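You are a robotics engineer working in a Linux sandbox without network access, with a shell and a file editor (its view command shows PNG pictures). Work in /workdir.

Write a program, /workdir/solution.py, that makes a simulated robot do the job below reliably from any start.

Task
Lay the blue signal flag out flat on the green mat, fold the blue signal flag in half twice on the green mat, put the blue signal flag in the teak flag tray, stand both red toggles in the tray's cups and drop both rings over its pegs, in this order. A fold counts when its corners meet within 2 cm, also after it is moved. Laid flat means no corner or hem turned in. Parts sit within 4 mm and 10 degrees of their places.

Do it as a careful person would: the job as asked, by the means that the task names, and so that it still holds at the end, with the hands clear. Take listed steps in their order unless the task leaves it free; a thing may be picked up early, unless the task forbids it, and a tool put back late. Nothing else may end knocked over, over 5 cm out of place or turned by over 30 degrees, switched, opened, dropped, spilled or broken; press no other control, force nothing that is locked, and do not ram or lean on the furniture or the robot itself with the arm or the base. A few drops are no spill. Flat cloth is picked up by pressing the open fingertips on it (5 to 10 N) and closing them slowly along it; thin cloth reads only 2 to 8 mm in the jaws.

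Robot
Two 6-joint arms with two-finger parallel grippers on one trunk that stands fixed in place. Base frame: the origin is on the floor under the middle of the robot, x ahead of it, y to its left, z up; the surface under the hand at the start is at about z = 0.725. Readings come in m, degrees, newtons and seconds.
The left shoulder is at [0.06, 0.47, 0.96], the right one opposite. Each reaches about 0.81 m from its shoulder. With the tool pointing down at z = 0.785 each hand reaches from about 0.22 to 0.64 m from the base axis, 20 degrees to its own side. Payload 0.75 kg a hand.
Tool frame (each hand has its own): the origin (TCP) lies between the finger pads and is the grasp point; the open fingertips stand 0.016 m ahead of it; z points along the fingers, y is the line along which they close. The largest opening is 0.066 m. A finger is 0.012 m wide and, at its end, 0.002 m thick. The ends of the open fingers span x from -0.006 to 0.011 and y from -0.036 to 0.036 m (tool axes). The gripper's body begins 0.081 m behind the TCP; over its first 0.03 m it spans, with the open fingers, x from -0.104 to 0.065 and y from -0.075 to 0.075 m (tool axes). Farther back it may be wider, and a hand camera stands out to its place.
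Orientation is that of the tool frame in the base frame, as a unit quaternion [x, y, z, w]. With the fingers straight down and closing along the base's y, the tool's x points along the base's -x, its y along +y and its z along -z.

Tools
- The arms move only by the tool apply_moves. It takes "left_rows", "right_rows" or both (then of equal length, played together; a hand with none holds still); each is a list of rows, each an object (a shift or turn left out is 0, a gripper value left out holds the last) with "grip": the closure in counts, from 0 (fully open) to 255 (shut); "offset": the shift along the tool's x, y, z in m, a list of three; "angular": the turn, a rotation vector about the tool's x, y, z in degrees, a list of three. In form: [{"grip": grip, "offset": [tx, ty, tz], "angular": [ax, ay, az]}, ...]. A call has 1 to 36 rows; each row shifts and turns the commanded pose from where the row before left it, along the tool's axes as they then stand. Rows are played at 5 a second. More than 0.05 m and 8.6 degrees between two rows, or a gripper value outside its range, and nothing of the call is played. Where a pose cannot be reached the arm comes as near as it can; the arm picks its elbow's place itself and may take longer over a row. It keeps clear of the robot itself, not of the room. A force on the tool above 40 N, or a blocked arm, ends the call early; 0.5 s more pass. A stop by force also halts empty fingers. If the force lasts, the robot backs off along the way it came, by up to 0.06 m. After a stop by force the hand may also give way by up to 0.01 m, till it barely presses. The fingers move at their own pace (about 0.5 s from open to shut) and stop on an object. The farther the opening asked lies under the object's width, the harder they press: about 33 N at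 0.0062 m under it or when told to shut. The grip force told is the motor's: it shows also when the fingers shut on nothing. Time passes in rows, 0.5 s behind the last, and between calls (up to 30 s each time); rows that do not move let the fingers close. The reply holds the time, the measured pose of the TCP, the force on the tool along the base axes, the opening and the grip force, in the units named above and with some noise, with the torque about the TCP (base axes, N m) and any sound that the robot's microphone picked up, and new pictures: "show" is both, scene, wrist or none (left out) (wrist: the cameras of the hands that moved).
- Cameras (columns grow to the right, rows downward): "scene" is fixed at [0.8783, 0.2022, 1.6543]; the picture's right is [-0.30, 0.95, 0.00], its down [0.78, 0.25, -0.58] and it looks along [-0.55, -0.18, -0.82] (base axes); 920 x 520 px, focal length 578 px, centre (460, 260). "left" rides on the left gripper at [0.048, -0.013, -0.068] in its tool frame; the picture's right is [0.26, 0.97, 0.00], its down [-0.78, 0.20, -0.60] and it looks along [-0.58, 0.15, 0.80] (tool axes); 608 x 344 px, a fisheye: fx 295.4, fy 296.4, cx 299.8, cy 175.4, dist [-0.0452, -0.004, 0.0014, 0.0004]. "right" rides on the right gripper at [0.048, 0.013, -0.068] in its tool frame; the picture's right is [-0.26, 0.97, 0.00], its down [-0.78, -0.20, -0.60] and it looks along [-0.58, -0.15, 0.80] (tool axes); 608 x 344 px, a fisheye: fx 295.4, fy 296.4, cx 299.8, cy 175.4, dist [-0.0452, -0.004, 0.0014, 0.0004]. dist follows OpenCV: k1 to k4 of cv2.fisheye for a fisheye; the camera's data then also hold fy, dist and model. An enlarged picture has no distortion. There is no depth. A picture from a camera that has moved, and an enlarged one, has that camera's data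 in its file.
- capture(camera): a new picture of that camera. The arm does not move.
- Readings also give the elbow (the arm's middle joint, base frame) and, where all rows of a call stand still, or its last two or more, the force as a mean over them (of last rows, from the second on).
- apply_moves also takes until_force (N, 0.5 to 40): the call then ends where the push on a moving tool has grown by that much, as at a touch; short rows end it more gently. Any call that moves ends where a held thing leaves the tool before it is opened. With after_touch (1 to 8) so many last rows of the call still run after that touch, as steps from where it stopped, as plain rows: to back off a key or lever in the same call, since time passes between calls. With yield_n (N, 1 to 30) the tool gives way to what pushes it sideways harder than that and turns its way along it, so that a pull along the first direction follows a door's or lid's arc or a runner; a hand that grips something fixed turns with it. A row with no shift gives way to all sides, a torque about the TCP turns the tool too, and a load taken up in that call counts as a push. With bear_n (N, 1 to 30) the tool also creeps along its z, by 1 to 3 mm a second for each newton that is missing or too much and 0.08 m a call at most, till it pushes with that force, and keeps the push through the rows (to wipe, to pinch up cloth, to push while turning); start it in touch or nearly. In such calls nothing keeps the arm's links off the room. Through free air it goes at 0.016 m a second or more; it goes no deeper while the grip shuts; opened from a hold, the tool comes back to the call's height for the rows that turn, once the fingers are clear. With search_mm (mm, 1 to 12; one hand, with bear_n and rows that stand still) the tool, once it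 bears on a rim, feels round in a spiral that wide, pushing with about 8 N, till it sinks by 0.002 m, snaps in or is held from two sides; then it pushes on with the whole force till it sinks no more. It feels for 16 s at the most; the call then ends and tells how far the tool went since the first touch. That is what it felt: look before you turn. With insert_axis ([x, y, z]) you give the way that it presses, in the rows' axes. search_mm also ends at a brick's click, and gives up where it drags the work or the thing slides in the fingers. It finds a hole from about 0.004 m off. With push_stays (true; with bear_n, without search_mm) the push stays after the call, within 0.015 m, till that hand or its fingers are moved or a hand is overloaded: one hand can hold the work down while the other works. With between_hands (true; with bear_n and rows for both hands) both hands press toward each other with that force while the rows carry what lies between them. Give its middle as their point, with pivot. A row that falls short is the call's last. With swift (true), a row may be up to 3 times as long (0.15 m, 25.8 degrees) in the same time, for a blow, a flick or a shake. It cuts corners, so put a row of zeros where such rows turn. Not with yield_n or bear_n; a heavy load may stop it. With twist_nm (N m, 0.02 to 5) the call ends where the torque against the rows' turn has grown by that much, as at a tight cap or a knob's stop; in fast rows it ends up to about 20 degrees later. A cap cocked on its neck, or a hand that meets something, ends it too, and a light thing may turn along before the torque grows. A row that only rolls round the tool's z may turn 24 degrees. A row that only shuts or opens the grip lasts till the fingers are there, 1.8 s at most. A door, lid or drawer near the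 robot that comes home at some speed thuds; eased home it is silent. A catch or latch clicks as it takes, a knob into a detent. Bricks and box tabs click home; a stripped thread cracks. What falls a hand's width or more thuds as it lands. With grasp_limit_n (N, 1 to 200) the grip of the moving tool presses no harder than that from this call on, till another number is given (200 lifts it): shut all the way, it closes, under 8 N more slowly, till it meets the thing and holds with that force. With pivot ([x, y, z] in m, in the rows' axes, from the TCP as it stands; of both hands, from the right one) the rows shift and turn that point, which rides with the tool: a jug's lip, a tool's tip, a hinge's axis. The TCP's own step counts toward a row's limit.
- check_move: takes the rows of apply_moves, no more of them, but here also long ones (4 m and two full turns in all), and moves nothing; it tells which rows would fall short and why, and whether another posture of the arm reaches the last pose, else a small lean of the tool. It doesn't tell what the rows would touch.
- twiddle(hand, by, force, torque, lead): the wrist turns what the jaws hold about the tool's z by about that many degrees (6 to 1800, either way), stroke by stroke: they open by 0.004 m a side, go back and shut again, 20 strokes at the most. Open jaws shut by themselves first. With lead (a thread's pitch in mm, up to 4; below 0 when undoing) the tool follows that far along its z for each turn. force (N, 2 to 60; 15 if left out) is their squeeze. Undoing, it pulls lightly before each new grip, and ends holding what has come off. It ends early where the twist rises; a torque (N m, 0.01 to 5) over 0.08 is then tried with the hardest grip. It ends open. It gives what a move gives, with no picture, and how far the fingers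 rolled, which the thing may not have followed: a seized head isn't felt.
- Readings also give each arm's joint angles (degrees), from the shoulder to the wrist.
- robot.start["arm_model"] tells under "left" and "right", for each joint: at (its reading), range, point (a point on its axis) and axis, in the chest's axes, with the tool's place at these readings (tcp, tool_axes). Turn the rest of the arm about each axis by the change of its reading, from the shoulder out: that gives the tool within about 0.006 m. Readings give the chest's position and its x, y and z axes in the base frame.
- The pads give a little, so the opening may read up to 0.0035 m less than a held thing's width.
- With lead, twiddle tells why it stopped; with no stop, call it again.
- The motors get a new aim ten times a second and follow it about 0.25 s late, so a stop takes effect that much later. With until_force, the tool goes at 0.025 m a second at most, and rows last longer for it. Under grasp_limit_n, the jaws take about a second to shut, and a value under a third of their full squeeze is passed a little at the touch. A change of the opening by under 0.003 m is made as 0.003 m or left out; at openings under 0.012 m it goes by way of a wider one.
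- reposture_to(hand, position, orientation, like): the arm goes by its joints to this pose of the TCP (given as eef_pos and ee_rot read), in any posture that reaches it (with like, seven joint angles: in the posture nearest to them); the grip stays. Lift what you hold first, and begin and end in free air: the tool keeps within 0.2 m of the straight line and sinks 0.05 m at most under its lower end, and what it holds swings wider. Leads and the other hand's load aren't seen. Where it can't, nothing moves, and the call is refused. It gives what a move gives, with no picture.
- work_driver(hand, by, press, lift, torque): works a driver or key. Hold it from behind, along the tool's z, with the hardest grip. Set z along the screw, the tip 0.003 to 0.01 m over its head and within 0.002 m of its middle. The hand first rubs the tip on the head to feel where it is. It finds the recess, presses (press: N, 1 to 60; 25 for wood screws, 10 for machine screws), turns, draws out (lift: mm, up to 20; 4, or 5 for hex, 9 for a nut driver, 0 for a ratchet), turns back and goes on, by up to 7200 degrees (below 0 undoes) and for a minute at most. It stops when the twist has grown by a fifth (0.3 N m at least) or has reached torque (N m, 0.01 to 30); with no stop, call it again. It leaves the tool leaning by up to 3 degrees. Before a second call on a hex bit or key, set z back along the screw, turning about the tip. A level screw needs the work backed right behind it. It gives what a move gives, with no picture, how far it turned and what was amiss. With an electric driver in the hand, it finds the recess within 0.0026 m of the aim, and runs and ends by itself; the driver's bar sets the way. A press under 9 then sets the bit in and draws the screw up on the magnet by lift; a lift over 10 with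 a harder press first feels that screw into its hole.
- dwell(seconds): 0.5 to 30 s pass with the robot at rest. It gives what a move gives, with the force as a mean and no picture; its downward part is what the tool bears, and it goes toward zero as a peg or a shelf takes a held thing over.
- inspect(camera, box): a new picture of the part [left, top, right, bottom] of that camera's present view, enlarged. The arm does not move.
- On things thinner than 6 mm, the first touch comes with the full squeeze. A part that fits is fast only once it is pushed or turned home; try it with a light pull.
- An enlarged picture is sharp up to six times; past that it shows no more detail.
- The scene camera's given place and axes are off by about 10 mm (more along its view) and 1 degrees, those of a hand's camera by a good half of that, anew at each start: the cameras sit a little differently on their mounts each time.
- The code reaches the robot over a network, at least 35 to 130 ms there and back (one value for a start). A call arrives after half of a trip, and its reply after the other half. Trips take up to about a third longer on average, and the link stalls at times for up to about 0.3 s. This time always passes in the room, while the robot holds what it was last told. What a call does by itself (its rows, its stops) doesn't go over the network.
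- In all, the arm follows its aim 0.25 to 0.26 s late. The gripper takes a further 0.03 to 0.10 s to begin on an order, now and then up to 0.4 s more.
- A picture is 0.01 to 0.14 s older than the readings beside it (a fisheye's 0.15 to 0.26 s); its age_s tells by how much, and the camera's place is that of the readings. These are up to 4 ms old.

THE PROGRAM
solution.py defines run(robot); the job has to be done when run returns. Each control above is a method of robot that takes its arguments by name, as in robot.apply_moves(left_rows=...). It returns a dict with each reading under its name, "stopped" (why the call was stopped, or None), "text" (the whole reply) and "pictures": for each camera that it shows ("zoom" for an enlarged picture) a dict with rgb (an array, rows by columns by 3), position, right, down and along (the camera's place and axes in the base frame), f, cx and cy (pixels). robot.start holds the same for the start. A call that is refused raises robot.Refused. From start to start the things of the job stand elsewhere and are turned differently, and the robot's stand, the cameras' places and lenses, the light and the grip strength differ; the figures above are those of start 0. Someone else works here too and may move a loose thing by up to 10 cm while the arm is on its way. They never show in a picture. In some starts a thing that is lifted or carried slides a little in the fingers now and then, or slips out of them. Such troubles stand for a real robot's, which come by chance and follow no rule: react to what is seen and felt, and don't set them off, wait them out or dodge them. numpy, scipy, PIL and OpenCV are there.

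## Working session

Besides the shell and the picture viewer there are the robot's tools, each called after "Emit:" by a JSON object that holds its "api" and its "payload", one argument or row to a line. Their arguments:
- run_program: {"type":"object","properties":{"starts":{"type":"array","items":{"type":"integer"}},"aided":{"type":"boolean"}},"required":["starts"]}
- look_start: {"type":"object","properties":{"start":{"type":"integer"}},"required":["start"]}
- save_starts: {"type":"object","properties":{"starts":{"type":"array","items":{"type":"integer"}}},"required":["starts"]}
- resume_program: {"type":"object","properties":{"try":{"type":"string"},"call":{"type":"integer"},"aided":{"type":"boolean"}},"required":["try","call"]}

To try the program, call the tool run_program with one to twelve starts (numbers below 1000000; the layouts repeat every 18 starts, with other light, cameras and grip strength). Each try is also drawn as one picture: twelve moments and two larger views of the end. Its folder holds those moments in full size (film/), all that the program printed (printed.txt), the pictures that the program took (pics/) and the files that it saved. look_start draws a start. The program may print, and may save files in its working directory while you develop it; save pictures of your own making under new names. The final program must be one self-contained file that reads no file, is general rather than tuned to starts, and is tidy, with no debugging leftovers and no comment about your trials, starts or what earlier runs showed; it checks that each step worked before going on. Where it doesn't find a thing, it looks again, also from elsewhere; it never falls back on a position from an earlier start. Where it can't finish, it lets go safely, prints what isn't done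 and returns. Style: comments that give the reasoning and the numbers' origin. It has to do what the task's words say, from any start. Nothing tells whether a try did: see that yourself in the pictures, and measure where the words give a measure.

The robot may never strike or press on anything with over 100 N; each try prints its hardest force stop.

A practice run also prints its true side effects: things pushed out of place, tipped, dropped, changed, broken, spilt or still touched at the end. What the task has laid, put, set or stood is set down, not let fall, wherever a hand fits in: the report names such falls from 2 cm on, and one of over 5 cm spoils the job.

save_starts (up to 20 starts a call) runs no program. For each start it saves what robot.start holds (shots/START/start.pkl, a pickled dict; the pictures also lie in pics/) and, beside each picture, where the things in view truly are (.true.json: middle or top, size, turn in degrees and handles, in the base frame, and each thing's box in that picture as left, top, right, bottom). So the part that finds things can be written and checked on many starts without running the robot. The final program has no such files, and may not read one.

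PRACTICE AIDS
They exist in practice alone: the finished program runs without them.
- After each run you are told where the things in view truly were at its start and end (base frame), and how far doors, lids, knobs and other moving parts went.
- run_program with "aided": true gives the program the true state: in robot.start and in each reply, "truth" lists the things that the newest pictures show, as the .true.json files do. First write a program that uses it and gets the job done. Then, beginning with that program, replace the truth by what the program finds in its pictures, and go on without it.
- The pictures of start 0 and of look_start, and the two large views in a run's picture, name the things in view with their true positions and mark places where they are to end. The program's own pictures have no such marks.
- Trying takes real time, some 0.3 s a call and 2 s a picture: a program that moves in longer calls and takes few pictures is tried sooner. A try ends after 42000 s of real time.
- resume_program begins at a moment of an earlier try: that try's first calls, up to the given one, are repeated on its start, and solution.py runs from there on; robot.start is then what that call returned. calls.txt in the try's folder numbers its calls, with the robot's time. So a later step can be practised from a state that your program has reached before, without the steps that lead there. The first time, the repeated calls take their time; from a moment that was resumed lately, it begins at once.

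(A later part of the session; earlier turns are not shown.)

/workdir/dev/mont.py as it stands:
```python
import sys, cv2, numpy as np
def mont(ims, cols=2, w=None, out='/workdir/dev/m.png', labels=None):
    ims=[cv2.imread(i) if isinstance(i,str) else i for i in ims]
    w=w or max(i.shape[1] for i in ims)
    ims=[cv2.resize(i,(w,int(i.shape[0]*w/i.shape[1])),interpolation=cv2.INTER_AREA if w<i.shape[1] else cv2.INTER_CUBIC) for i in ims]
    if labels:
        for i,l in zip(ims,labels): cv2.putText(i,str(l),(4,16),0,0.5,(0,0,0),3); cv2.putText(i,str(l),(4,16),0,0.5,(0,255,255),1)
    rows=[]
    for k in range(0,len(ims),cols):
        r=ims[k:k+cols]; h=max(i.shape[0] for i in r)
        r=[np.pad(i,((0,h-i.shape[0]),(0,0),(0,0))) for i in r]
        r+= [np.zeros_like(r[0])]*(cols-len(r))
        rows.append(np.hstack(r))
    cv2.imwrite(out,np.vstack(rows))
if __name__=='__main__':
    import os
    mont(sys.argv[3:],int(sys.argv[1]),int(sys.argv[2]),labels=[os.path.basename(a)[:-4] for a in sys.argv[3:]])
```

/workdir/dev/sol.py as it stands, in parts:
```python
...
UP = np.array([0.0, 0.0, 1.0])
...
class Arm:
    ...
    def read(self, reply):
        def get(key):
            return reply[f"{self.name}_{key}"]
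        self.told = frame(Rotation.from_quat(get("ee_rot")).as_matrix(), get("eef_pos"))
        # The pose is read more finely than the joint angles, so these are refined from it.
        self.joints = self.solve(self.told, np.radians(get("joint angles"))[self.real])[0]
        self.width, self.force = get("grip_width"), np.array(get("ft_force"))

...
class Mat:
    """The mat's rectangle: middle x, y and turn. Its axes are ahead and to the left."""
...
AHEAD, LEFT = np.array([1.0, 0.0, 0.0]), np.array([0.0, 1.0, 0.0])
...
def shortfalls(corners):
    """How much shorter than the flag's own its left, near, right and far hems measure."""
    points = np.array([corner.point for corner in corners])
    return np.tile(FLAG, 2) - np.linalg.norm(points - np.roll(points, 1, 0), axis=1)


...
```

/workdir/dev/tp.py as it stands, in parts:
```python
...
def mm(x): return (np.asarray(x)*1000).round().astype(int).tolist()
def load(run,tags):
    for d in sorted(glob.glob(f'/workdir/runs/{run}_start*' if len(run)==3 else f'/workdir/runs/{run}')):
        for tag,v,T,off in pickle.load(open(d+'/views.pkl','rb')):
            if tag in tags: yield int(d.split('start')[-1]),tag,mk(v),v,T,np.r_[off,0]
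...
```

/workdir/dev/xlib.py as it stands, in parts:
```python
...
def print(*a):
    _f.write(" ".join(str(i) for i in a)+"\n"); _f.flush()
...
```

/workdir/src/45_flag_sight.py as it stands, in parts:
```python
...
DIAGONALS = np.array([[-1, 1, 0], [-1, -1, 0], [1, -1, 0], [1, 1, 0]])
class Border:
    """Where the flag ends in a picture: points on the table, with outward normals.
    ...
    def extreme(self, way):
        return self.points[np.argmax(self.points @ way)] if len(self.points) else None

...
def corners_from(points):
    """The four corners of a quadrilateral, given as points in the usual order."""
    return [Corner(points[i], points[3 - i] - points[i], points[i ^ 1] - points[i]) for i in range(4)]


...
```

```bash
cd /workdir; for s in 217 218 219 220 221 222 223 224 228; do echo == $s; grep -E "^S flat|station|^Q (FOLD2|SQ|seen|in)|TROUBLE|bundle|squeeze" runs/046_start$s/log.txt | cut -c1-170; done
```

```text
== 217
S flat=False t20 C [[323,92,0],[314,-162,11],[614,-154,0],[618,41,2]] d03 299 d12 300 MAX 381 open 0.63 top 0.755 
   station 0.135 [3, 126, -1, 181]
S flat=True t35 C [[280,179,0],[277,-192,11],[577,-199,0],[575,177,11]] d03 295 d12 300 MAX 481 open 1.0 top 0.737 
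Q FOLD2   t84 MAX 96 H 96 at [453,20] [[-26,27,12],[-34,32,1],[30,-19,2],[30,-39,11]] top 0.773 w65.8 w14.6 
   squeeze 3 1 96 out 42 pull 0.02 lean 16
Q SQ0     t103 MAX 35 H 35 at [470,38] [[-10,6,1],[-12,11,0],[10,-3,1],[13,-14,3]] top 0.763 w65.8 w12.3 
   squeeze 3 1 35 out 45 pull 0.02 lean 22
Q SQ1     t121 MAX 25 H 24 at [485,48] [[-6,4,1],[-8,6,0],[8,3,0],[5,-13,7]] top 0.764 w65.8 w12.3 
   squeeze 3 1 24 out 33 pull 0.02 lean 28
Q SQ2     t137 MAX 21 H 21 at [498,60] [[-8,5,1],[-7,1,0],[9,4,0],[6,-10,7]] top 0.765 w65.8 w11.5 
   bundle [443, -7] [149, 132] -6 inside 0.0
Q seen    t146 MAX 21 H 21 at [498,60] [[-8,5,1],[-7,1,0],[9,4,0],[6,-10,7]] top 0.765 w65.8 w65.8 
Q in      t164 MAX 32 H 30 at [540,-391] [[-9,7,10],[-11,5,7],[7,5,12],[12,-15,17]] top 0.773 w65.8 w2.2 
   bundle [498, -469] [118, 140] -15 inside 1.0
Q seen    t169 MAX 33 H 31 at [540,-391] [[-8,6,10],[-11,4,6],[7,5,12],[13,-16,17]] top 0.764 w65.8 w66.1 
== 218
S flat=False t21 C [[278,193,0],[269,-61,11],[569,-53,0],[573,142,2]] d03 299 d12 300 MAX 381 open 0.63 top 0.755 
   station 0.135 [2, 128, -1, 181]
S flat=True t34 C [[268,207,0],[269,-158,10],[569,-163,0],[567,207,13]] d03 299 d12 300 MAX 477 open 0.99 top 0.739 
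Q FOLD2   t88 MAX 33 H 33 at [429,91] [[10,-5,5],[-16,15,7],[5,-6,1],[1,-4,12]] top 0.759 w14.7 w65.8 
   squeeze 1 0 33 out 52 pull 0.02 lean 10
Q SQ0     t110 MAX 11 H 11 at [433,118] [[5,1,3],[-4,6,4],[0,-4,1],[-1,-3,9]] top 0.759 w12.3 w65.8 
   squeeze 2 1 11 out 22 pull 0.02 lean 10
Q SQ1     t126 MAX 16 H 16 at [445,140] [[7,-3,1],[-5,7,5],[-1,-2,0],[-1,-2,1]] top 0.758 w11.8 w65.8 
   squeeze 1 0 16 out 50 pull 0.02 lean 10
Q SQ2     t143 MAX 8 H 8 at [458,164] [[5,0,2],[-2,4,1],[-1,-3,1],[-2,-1,5]] top 0.758 w12.0 w65.8 
   bundle [394, 88] [118, 173] -35 inside 0.0
Q seen    t151 MAX 8 H 8 at [458,164] [[5,0,2],[-2,4,1],[-1,-3,1],[-2,-1,5]] top 0.758 w65.5 w65.8 
TROUBLE a place is out of reach
== 219
S flat=False t18 C [[268,91,0],[259,-163,11],[559,-155,0],[563,40,2]] d03 299 d12 300 MAX 381 open 0.63 top 0.755 
   station 0.135 [4, 128, -1, 182]
S flat=True t31 C [[268,170,0],[272,-197,11],[571,-198,0],[568,168,13]] d03 300 d12 299 MAX 477 open 1.0 top 0.739 
Q FOLD2   t84 MAX 24 H 20 at [428,-13] [[1,5,7],[1,4,5],[8,-8,0],[-10,0,14]] top 0.764 w66.0 w14.6 
   squeeze 3 2 20 out 66 pull 0.02 lean 10
Q SQ0     t100 MAX 15 H 14 at [444,6] [[4,3,6],[2,3,4],[3,-7,0],[-8,3,6]] top 0.762 w66.0 w12.4 
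   squeeze 3 2 14 out 45 pull 0.02 lean 10
Q SQ1     t114 MAX 14 H 14 at [453,30] [[2,3,6],[4,0,1],[2,-7,0],[-8,3,3]] top 0.761 w66.0 w12.4 
   squeeze 3 2 14 out 45 pull 0.02 lean 18
Q SQ2     t129 MAX 13 H 11 at [469,48] [[2,5,7],[2,1,6],[1,-6,0],[-4,1,4]] top 0.761 w66.0 w12.1 
   bundle [399, -20] [141, 145] -9 inside 0.0
Q seen    t137 MAX 13 H 11 at [469,48] [[2,5,7],[2,1,6],[1,-6,0],[-4,1,4]] top 0.761 w66.0 w66.0 
Q in      t154 MAX 13 H 9 at [472,-413] [[3,5,18],[0,-1,12],[-1,-1,7],[-2,-4,16]] top 0.779 w66.0 w2.2 
   bundle [407, -482] [134, 141] -14 inside 1.0
Q seen    t158 MAX 12 H 9 at [472,-412] [[2,5,17],[0,-1,11],[-1,-1,7],[-2,-3,16]] top 0.771 w66.0 w65.7 
== 220
S flat=False t21 C [[286,90,0],[277,-164,11],[577,-156,0],[581,39,2]] d03 299 d12 300 MAX 381 open 0.63 top 0.755 
   station 0.135 [2, 128, 0, 182]
S flat=True t36 C [[269,170,0],[274,-201,10],[573,-195,0],[568,167,12]] d03 299 d12 299 MAX 475 open 1.0 top 0.743 
Q FOLD2   t85 MAX 35 H 33 at [452,-26] [[0,2,6],[1,6,7],[14,-13,1],[-14,4,13]] top 0.762 w65.5 w15.5 
   squeeze 3 2 33 out 59 pull 0.02 lean 10
Q SQ0     t104 MAX 20 H 16 at [461,-5] [[3,1,7],[-3,5,8],[6,-8,1],[-7,1,13]] top 0.763 w65.5 w12.3 
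   squeeze 3 2 16 out 55 pull 0.02 lean 12
Q SQ1     t120 MAX 12 H 11 at [472,16] [[-1,2,2],[4,2,6],[1,-8,0],[-4,2,2]] top 0.763 w65.5 w12.3 
   squeeze 3 2 11 out 22 pull 0.02 lean 20
Q SQ2     t138 MAX 11 H 8 at [485,33] [[0,3,3],[4,2,1],[-2,-4,0],[-3,-2,9]] top 0.764 w65.5 w12.0 
   bundle [429, -26] [141, 143] -5 inside 0.0
Q seen    t146 MAX 11 H 8 at [485,33] [[0,3,3],[4,2,1],[-2,-4,0],[-3,-2,9]] top 0.764 w65.5 w66.0 
Q in      t165 MAX 14 H 10 at [471,-388] [[-1,2,16],[1,5,10],[3,-3,9],[-4,-4,20]] top 0.772 w65.5 w2.2 
   bundle [423, -456] [117, 128] -5 inside 1.0
Q seen    t171 MAX 13 H 10 at [472,-388] [[-1,2,14],[1,5,10],[4,-3,8],[-4,-4,18]] top 0.77 w65.5 w66.0 
== 221
S flat=False t20 C [[281,91,0],[272,-163,11],[572,-155,0],[576,40,2]] d03 299 d12 300 MAX 381 open 0.63 top 0.755 
   station 0.135 [4, 127, -1, 182]
S flat=True t35 C [[270,171,0],[275,-199,11],[574,-198,0],[569,168,14]] d03 299 d12 299 MAX 478 open 1.0 top 0.739 
Q FOLD2   t91 MAX 67 H 67 at [435,-22] [[3,14,7],[-1,20,8],[0,-47,0],[-3,11,13]] top 0.76 w65.9 w14.5 
   nothing to squeeze
   bundle [358, -99] [151, 145] -5 inside 0.0
Q seen    t100 MAX 67 H 67 at [435,-22] [[3,14,7],[-1,20,8],[0,-47,0],[-3,11,13]] top 0.76 w65.9 w65.9 
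Q in      t117 MAX 20 H 15 at [475,-342] [[0,1,13],[-1,3,13],[6,3,6],[-5,-7,19]] top 0.774 w65.9 w2.1 
   bundle [419, -448] [142, 147] 8 inside 1.0
Q seen    t122 MAX 19 H 14 at [475,-342] [[0,1,13],[-1,3,13],[6,3,6],[-5,-6,19]] top 0.77 w65.9 w65.5 
== 222
S flat=False t20 C [[277,89,0],[268,-165,11],[568,-157,0],[572,38,2]] d03 299 d12 300 MAX 381 open 0.63 top 0.755 
   station 0.135 [5, 128, -1, 181]
S flat=True t33 C [[265,163,0],[276,-200,10],[576,-196,0],[563,172,11]] d03 298 d12 300 MAX 475 open 0.99 top 0.74 
Q FOLD2   t82 MAX 28 H 28 at [449,-17] [[4,-4,4],[-9,16,9],[8,0,1],[-2,-11,12]] top 0.76 w65.4 w14.4 
   squeeze 3 1 28 out 15 pull 0.02 lean 10
Q SQ0     t100 MAX 22 H 22 at [457,4] [[3,-1,13],[-11,9,8],[7,-3,10],[0,-4,13]] top 0.761 w65.4 w11.8 
   squeeze 2 1 22 out 54 pull 0.02 lean 14
Q SQ1     t116 MAX 15 H 12 at [463,23] [[1,6,5],[-4,-2,1],[5,2,8],[-3,-5,14]] top 0.762 w65.4 w11.8 
   nothing to squeeze
   bundle [406, -48] [134, 141] -9 inside 0.0
Q seen    t124 MAX 15 H 12 at [463,23] [[1,6,5],[-4,-2,1],[5,2,8],[-3,-5,14]] top 0.762 w65.4 w65.4 
Q in      t142 MAX 17 H 14 at [487,-435] [[2,8,12],[-5,-2,8],[9,-2,15],[-6,-4,22]] top 0.769 w65.4 w2.3 
   bundle [422, -494] [127, 132] -15 inside 1.0
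Q seen    t147 MAX 17 H 16 at [487,-433] [[0,8,12],[-3,-4,7],[9,-3,15],[-7,-1,21]] top 0.765 w65.4 w66.1 
== 223
S flat=False t20 C [[278,190,0],[269,-63,11],[568,-54,0],[573,138,2]] d03 300 d12 299 MAX 379 open 0.62 top 0.756 
   station 0.135 [4, 127, -1, 183]
S flat=True t34 C [[268,208,0],[274,-166,11],[574,-161,0],[568,197,13]] d03 300 d12 300 MAX 479 open 1.0 top 0.744 
Q FOLD2   t90 MAX 65 H 65 at [444,86] [[-11,24,3],[1,-3,1],[23,-31,1],[-11,11,13]] top 0.754 w14.6 w66.0 
   squeeze 2 0 65 out 32 pull 0.02 lean 10
Q SQ0     t111 MAX 24 H 24 at [460,111] [[0,9,4],[-5,-4,3],[11,-11,5],[-5,7,5]] top 0.754 w11.8 w66.0 
   squeeze 3 2 24 out 42 pull 0.02 lean 10
Q SQ1     t129 MAX 13 H 13 at [475,133] [[2,6,0],[-4,-5,1],[4,-6,0],[-3,4,1]] top 0.755 w11.6 w66.0 
   squeeze 3 2 12 out 35 pull 0.02 lean 10
Q SQ2     t144 MAX 14 H 14 at [492,155] [[2,7,2],[-3,-6,2],[4,-7,0],[-3,6,2]] top 0.755 w11.8 w66.0 
   bundle [427, 84] [131, 149] -7 inside 0.0
Q seen    t153 MAX 14 H 14 at [492,155] [[2,7,2],[-3,-6,2],[4,-7,0],[-3,6,2]] top 0.755 w66.0 w66.0 
Q in      t171 MAX 16 H 14 at [482,-324] [[-4,6,14],[-1,-4,8],[6,-4,7],[-2,3,15]] top 0.785 w66.0 w2.2 
   bundle [468, -419] [141, 126] 31 inside 1.0
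Q seen    t176 MAX 16 H 15 at [481,-324] [[-4,6,12],[0,-5,8],[7,-5,7],[-4,4,12]] top 0.767 w66.0 w65.6 
== 224
S flat=False t20 C [[282,91,0],[273,-163,11],[573,-155,0],[577,40,2]] d03 299 d12 300 MAX 381 open 0.63 top 0.755 
   station 0.135 [3, 129, 0, 181]
S flat=True t35 C [[270,174,0],[274,-200,11],[574,-192,0],[569,165,13]] d03 299 d12 300 MAX 476 open 0.99 top 0.741 
Q FOLD2   t84 MAX 18 H 13 at [444,-9] [[1,0,6],[-3,5,7],[7,-2,1],[-6,-2,14]] top 0.752 w66.0 w14.7 
   squeeze 3 2 13 out 90 pull 0.02 lean 10
Q SQ0     t102 MAX 13 H 7 at [449,6] [[0,-1,5],[-1,4,5],[1,-3,0],[-1,-1,13]] top 0.751 w66.0 w12.5 
   nothing to squeeze
   bundle [387, -83] [149, 143] -9 inside 0.0
Q seen    t111 MAX 13 H 7 at [449,6] [[0,-1,5],[-1,4,5],[1,-3,0],[-1,-1,13]] top 0.751 w66.0 w65.8 
Q in      t128 MAX 10 H 6 at [523,-409] [[1,-3,13],[2,3,12],[-1,3,10],[-1,-3,19]] top 0.771 w66.0 w2.5 
   bundle [461, -481] [126, 144] -15 inside 1.0
Q seen    t134 MAX 10 H 5 at [523,-409] [[1,-3,13],[1,3,12],[-1,3,10],[-1,-3,19]] top 0.771 w66.0 w66.0 
== 228
S flat=False t20 C [[275,244,0],[266,-10,11],[566,-2,0],[570,193,2]] d03 299 d12 300 MAX 381 open 0.63 top 0.755 
   station 0.135 [3, 129, -1, 182]
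S flat=True t36 C [[273,263,0],[269,-109,11],[568,-116,0],[572,254,13]] d03 299 d12 299 MAX 480 open 1.0 top 0.738 
Q FOLD2   t87 MAX 46 H 46 at [454,84] [[-9,12,8],[2,5,4],[19,-24,1],[-10,7,15]] top 0.757 w14.6 w66.0 
   squeeze 2 0 46 out 38 pull 0.02 lean 10
Q SQ0     t108 MAX 12 H 12 at [473,106] [[-2,2,5],[2,2,3],[3,-7,3],[-3,3,5]] top 0.756 w12.2 w66.0 
   squeeze 3 2 12 out 31 pull 0.02 lean 10
Q SQ1     t124 MAX 9 H 9 at [488,128] [[-1,1,3],[2,0,1],[1,-5,2],[-3,3,3]] top 0.756 w11.8 w66.0 
   nothing to squeeze
   bundle [422, 56] [134, 142] -6 inside 0.0
Q seen    t133 MAX 9 H 9 at [488,128] [[-1,1,3],[2,0,1],[1,-5,2],[-3,3,3]] top 0.756 w66.0 w66.0 
Q in      t150 MAX 16 H 11 at [469,-303] [[-2,2,20],[1,-1,12],[4,-4,9],[-4,4,21]] top 0.777 w66.0 w2.0 
   bundle [417, -380] [129, 128] 1 inside 1.0
Q seen    t156 MAX 16 H 12 at [469,-303] [[-2,2,19],[2,-1,12],[5,-4,10],[-4,4,20]] top 0.759 w66.0 w66.0 
```

```bash
cd /workdir; rm -rf src_old4; cp -r src src_old4; grep -n "fingers\b" src/*.py | grep -v '"""' | grep -v "#" ; cat dev/tp.py; cat dev/dry8.py; cat dev/lint.py | head -40
```

```text
src/30_calib.py:90:    Over pictures from several poses only the fingers stay black throughout.
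src/30_calib.py:102:        fingers = blobs(window, 2000)
src/30_calib.py:103:        if not fingers:
src/30_calib.py:105:        p = np.argwhere(fingers[0])[:, ::-1]
src/30_calib.py:181:        pixels, arm.fingers = find_fingertips(views)
src/65_fold.py:134:        raise Trouble("the flag slips from the fingers")
import sys,glob,pickle,time,re,json; sys.path.insert(0,'/workdir/dev')
from mont import mont
exec('\n\n'.join(open(f).read() for f in sorted(glob.glob('/workdir/src/*.py'))))
NOTE=[]
def dbg(kind,*a):
    if kind=='log': NOTE.append(' '.join(map(str,a)).replace('np.float64',''))
def note():
    s='; '.join(NOTE); NOTE.clear(); return s
def mk(d):
    v=View.__new__(View); v.rgb=d['rgb'].astype(np.float32); v.focal=d['focal']; v.centre=d['centre']; v.dist=d['dist']; v.pose=d['pose']; v.eye=v.pose[:3,3]; return v
np.set_printoptions(suppress=True,linewidth=200,precision=3)
def mm(x): return (np.asarray(x)*1000).round().astype(int).tolist()
def load(run,tags):
    for d in sorted(glob.glob(f'/workdir/runs/{run}_start*' if len(run)==3 else f'/workdir/runs/{run}')):
        for tag,v,T,off in pickle.load(open(d+'/views.pkl','rb')):
            if tag in tags: yield int(d.split('start')[-1]),tag,mk(v),v,T,np.r_[off,0]
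def things(T,name,off): return [(np.array(t['centre'])+off,t) for t in T if t['name']==name]
import sys,os; st=int(sys.argv[1]); d=f'/tmp/fake_start{st}'; os.makedirs(d,exist_ok=True); os.chdir(d); sys.path[:0]=['/workdir','/workdir/dev']
import solution as S, numpy as np
from fake import Fake
f=Fake(st); f.S=S; f.arms={h:S.Arm(h,f.start) for h in('left','right')}
for a in f.arms.values(): a.felt=0
f.start['stopped']=f.r['stopped']=None
S.STIFFNESS=S.STIFFNESS*1e4; S.STICTION=S.STICTION*1e-3; S.bear=lambda *a:None
y=float(sys.argv[2])
S.choose_place=lambda rig,mat: np.array([0.27,y])
def lf(rig,mat,place):
    c=S.corners_from([S.at([0.42+w[0]*0.15,y+w[1]*0.189],0.725) for w in S.DIAGONALS]); S.view_sides(rig,c); return c
S.lay_flat=lf
class K:
    def __init__(s,r): s.tray=S.Tray([0.4,y-0.38,0.2])
    def find(s): return s.tray
    def make_room(s,*a): pass
S.TrayKeeper=K
S.Corner.seen=lambda s,*a,**k:s; S.Corner.upper=lambda s,v:None
ff=S.folded_flag
def folded(rig,m):
    try: ff(rig,m)
    except S.Trouble: pass
    return np.array([[m[0]+a,m[1]+b,0.737] for a in np.arange(-.07,.07,.005) for b in np.arange(-.09,.09,.005)])
S.folded_flag=folded
S.Arm.width=property(lambda s:0.002,lambda s,v:None)
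S.fresh=lambda rig: np.array([[0.42,0.0,0.725],[0.41,0.015,0.725],[0.44,-0.015,0.725],[0.42,0.0,0.725]])+[0,0.09*(y>0.01),0]; S.shape=S.pinched=lambda *a:None
S.run(f); print(''.join(l for l in open('log.txt') if not l.startswith(('Q ','P ','PINCH','     stroke','   V'))))
"""scope-aware undefined-name and unused-definition check"""
import symtable,builtins,sys,ast,collections
f=sys.argv[1] if len(sys.argv)>1 else '/workdir/solution.py'
src=open(f).read(); top=symtable.symtable(src,f,'exec')
g={s.get_name() for s in top.get_symbols() if s.is_assigned() or s.is_imported() or s.is_namespace()}|set(dir(builtins))
def walk(t):
    for s in t.get_symbols():
        if s.is_referenced() and s.is_global() and s.get_name() not in g: print('UNDEFINED',s.get_name(),'in',t.get_name(),t.get_lineno())
    for c in t.get_children(): walk(c)
walk(top)
if '-u' in sys.argv:
    tree=ast.parse(src); used=collections.Counter()
    for n in ast.walk(tree):
        if isinstance(n,ast.Name) and isinstance(n.ctx,ast.Load): used[n.id]+=1
        if isinstance(n,ast.Attribute) and isinstance(n.ctx,ast.Load): used[n.attr]+=1
    for n in ast.walk(tree):
        if isinstance(n,(ast.FunctionDef,ast.ClassDef)) and not used[n.name] and not n.name.startswith('__'): print('unused',n.name)
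        if isinstance(n,ast.Name) and isinstance(n.ctx,ast.Store) and not used[n.id] and n.id!='_': print('unused var',n.id,n.lineno)
    print('long lines',[i+1 for i,l in enumerate(src.split('\n')) if len(l)>110])
```

```bash
cd /workdir; cat > /tmp/td.py <<'E'
exec(open('/workdir/dev/tp.py').read())
rows=list(load('046',['sides']))
for (s,_,vl,dl,T,off),(_,_,vr,dr,_,_) in zip(rows[::2],rows[1::2]):
    mat=Mat(*pickle.load(open(f'/workdir/dev/cal/{s}.pkl','rb'))['mat'])
    C=np.array([t for t in T if t['name']=='blue signal flag'][0]['own_corners'])+off
    mid=C.mean(0)
    B=[Border(v,mid+LEFT*sd*0.13,np.array([0.24,0.16]),0.001,mat) for v,sd in((vl,1),(vr,-1))]
    tips=[B[i].extreme(w) for i,w in zip((0,1,1,0),DIAGONALS)]
    cs=corners_from(tips); out=[]
    for b,c,sd in zip(B,cs[:2],(1,-1)):
        inw=-sd*np.cross(UP,c.along); S=(b.points-c.point)@c.along; D=(b.points-c.point)@inw; ok=(b.normals@inw<-0.5)&(np.abs(D)<0.04)
        out.append([mm(np.median(D[ok&(np.abs(S-x)<0.006)])) if (ok&(np.abs(S-x)<0.006)).any() else None for x in (0.037,0.07,0.103,0.135,0.168,0.197,0.23,0.263)])
    print(s,mm(shortfalls(cs)),*out)
E
python3 /tmp/td.py
```

```text
216 [3, 128, 0, 181] [-4, -4, -5, -4, -2, -1, 0, 0] [-2, -2, -3, -3, -3, -3, -3, -2]
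216 [-6, 14, -2, 19] [-2, -3, -4, -3, -2, -1, None, 1] [-1, -2, -3, -4, -4, -3, -3, -3]
217 [2, 128, -1, 181] [-4, -5, -5, -4, -2, -1, 0, 1] [-2, -2, -3, -4, -4, -4, -3, -3]
217 [0, 10, -2, 4] [-1, 0, 0, 2, 6, None, None, None] [-1, -2, -3, -3, -3, -3, -2, -3]
218 [2, 128, -1, 181] [-3, -4, -5, -4, -2, 0, 1, 0] [-2, -3, -4, -4, -4, -4, -3, -3]
218 [-6, 17, -2, 10] [-2, -3, -3, -3, -2, -1, 0, None] [-1, -2, -3, -3, -3, -3, -2, -1]
219 [3, 127, -1, 183] [-3, -4, -5, -4, -3, -1, -1, -1] [-2, -3, -3, -3, -3, -3, -3, -2]
219 [-5, 12, -6, 11] [-1, -2, -3, -4, -3, -2, -1, 0] [-1, -2, -3, -2, -2, -2, -2, 0]
220 [3, 127, -1, 182] [-3, -5, -5, -4, -2, -1, 1, 2] [-2, -2, -3, -4, -4, -4, -3, -3]
220 [-7, 9, 0, 19] [-3, -3, -4, -3, -3, None, None, None] [-1, -2, -3, -3, -3, -3, -2, -2]
221 [5, 127, -1, 180] [-3, -3, -4, -3, -1, 0, 1, 1] [-1, -3, -3, -4, -3, -3, -3, -2]
221 [-7, 11, -1, 15] [-2, -4, -4, -4, -2, -2, -1, 0] [-1, -2, -2, -3, -3, -3, -3, -2]
222 [2, 129, -1, 182] [-4, -5, -5, -4, -2, -1, 0, 0] [-1, -3, -3, -4, -3, -4, -3, -3]
222 [-3, 17, -1, 12] [-2, -2, -3, -3, 0, 2, 2, 1] [-1, -2, -3, -3, -3, -3, -2, -1]
223 [3, 127, -1, 183] [-3, -4, -5, -4, -1, 1, 1, 2] [-1, -2, None, None, -3, -2, -2, -2]
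223 [-5, 6, -1, 22] [-3, -4, -5, -4, -3, -2, -1, 0] [-1, -1, -3, -3, -3, -2, -2, -2]
224 [4, 128, -1, 181] [-3, -4, -4, -3, -1, 0, 0, 1] [-2, -3, -4, -4, -4, -4, -3, -2]
224 [-7, 8, -1, 25] [-2, -3, -4, -3, -2, -1, 0, 0] [-1, -1, -3, -3, -3, -3, -3, -2]
228 [2, 129, 0, 182] [-4, -5, -5, -5, -3, -2, -1, 1] [-1, -3, -3, -4, -4, -4, -3, -2]
228 [-6, 9, -2, 8] [-3, -4, -4, -4, -1, 0, 2, 1] [0, -1, -1, -1, 1, -1, -2, -2]
230 [0, 126, 0, 182] [-3, -5, -5, -4, -3, -1, -1, -1] [-1, -2, -3, -4, -3, -3, -3, -2]
230 [22, 15, 17, 10] [0, -1, -1, 6, 5, 5, 4, None] [-1, -2, -2, -1, 2, 3, 1, 0]
230 [25, 5, 18, 10] [0, 2, 5, 11, 8, 6, 4, 2] [-1, -2, -2, -1, 2, 3, 1, -1]
230 [26, 10, 16, 11] [0, 2, 6, 10, 7, 4, 3, 1] [-1, -2, -2, -1, 1, 3, 1, 0]
230 [24, 6, 17, 9] [0, 1, 6, 11, 8, 6, 4, 1] [-1, -1, -1, 0, 2, 3, 1, -1]
230 [27, 13, 14, 10] [0, 2, 6, 11, 7, 4, 3, 1] [-3, -3, -3, -2, 1, 3, 1, -1]
230 [26, 4, 19, 8] [1, 3, 7, 12, 9, 7, 5, 2] [-1, -1, -1, 0, 3, 3, 1, 0]
232 [2, 129, 0, 181] [-3, -4, -5, -4, -2, -1, 1, 2] [-2, -3, -4, -4, -4, -4, -3, -3]
232 [3, 5, -2, 42] [-5, -9, -11, -12, -11, -9, -5, -3] [-1, -3, -4, -5, -5, -4, -4, -3]
232 [21, 5, -1, 20] [-3, -3, -4, -4, 1, -6, -6, -3] [-2, -3, -4, -5, -5, -5, -4, -3]
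232 [69, 6, 55, 17] [-3, -4, -3, -1, 1, -3, 0, None] [1, 0, 0, -2, -1, -1, -2, None]
232 [64, 5, 41, 9] [-1, 0, 2, 5, 3, -1, 0, None] [0, 0, -1, -3, -2, -2, -2, -1]
232 [68, 10, 40, 11] [-2, -1, 1, 4, 2, -2, -1, None] [1, 2, -1, -5, -3, -2, -2, -1]
232 [67, 4, 39, 9] [-1, 0, 2, 6, 4, -1, 0, None] [1, 3, 0, -3, -2, -2, -2, 0]
232 [69, 10, 38, 11] [-1, -1, 1, 4, 3, -3, -1, None] [1, 3, -1, -4, -3, -2, -1, -1]
232 [69, 5, 41, 10] [0, 0, 3, 9, 8, 1, 0, None] [1, 3, 0, -4, -3, -3, -2, -1]
232 [73, 8, 39, 12] [0, 0, 2, 9, 6, 0, -1, None] [0, 1, -3, -5, -3, -3, -2, -1]
```

```bash
cd /workdir; sed -n 1,40p runs/046_start216/calls.txt | cut -c1-260
```

```text
1 1.8 s apply_moves
2 1.9 s capture
3 2.0 s capture
4 3.4 s apply_moves
5 5.4 s apply_moves
6 6.6 s apply_moves
7 8.0 s apply_moves
8 9.8 s apply_moves
9 11.1 s apply_moves
10 11.2 s capture
11 13.7 s apply_moves
12 15.0 s apply_moves
13 15.0 s capture
14 18.9 s apply_moves
15 20.4 s apply_moves
16 21.2 s apply_moves
17 22.2 s apply_moves
18 23.0 s apply_moves
19 23.8 s apply_moves
20 25.1 s apply_moves
21 27.3 s apply_moves
22 28.3 s apply_moves
23 29.7 s apply_moves
24 31.6 s apply_moves
25 33.6 s apply_moves
26 34.4 s apply_moves
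27 35.2 s apply_moves
28 36.0 s apply_moves
29 36.8 s apply_moves
30 38.0 s apply_moves
31 38.7 s apply_moves
32 40.0 s apply_moves
33 41.3 s apply_moves
34 42.6 s apply_moves
35 44.1 s apply_moves
36 45.0 s apply_moves
37 49.2 s apply_moves
38 50.7 s apply_moves
39 52.1 s apply_moves
40 58.0 s apply_moves
```

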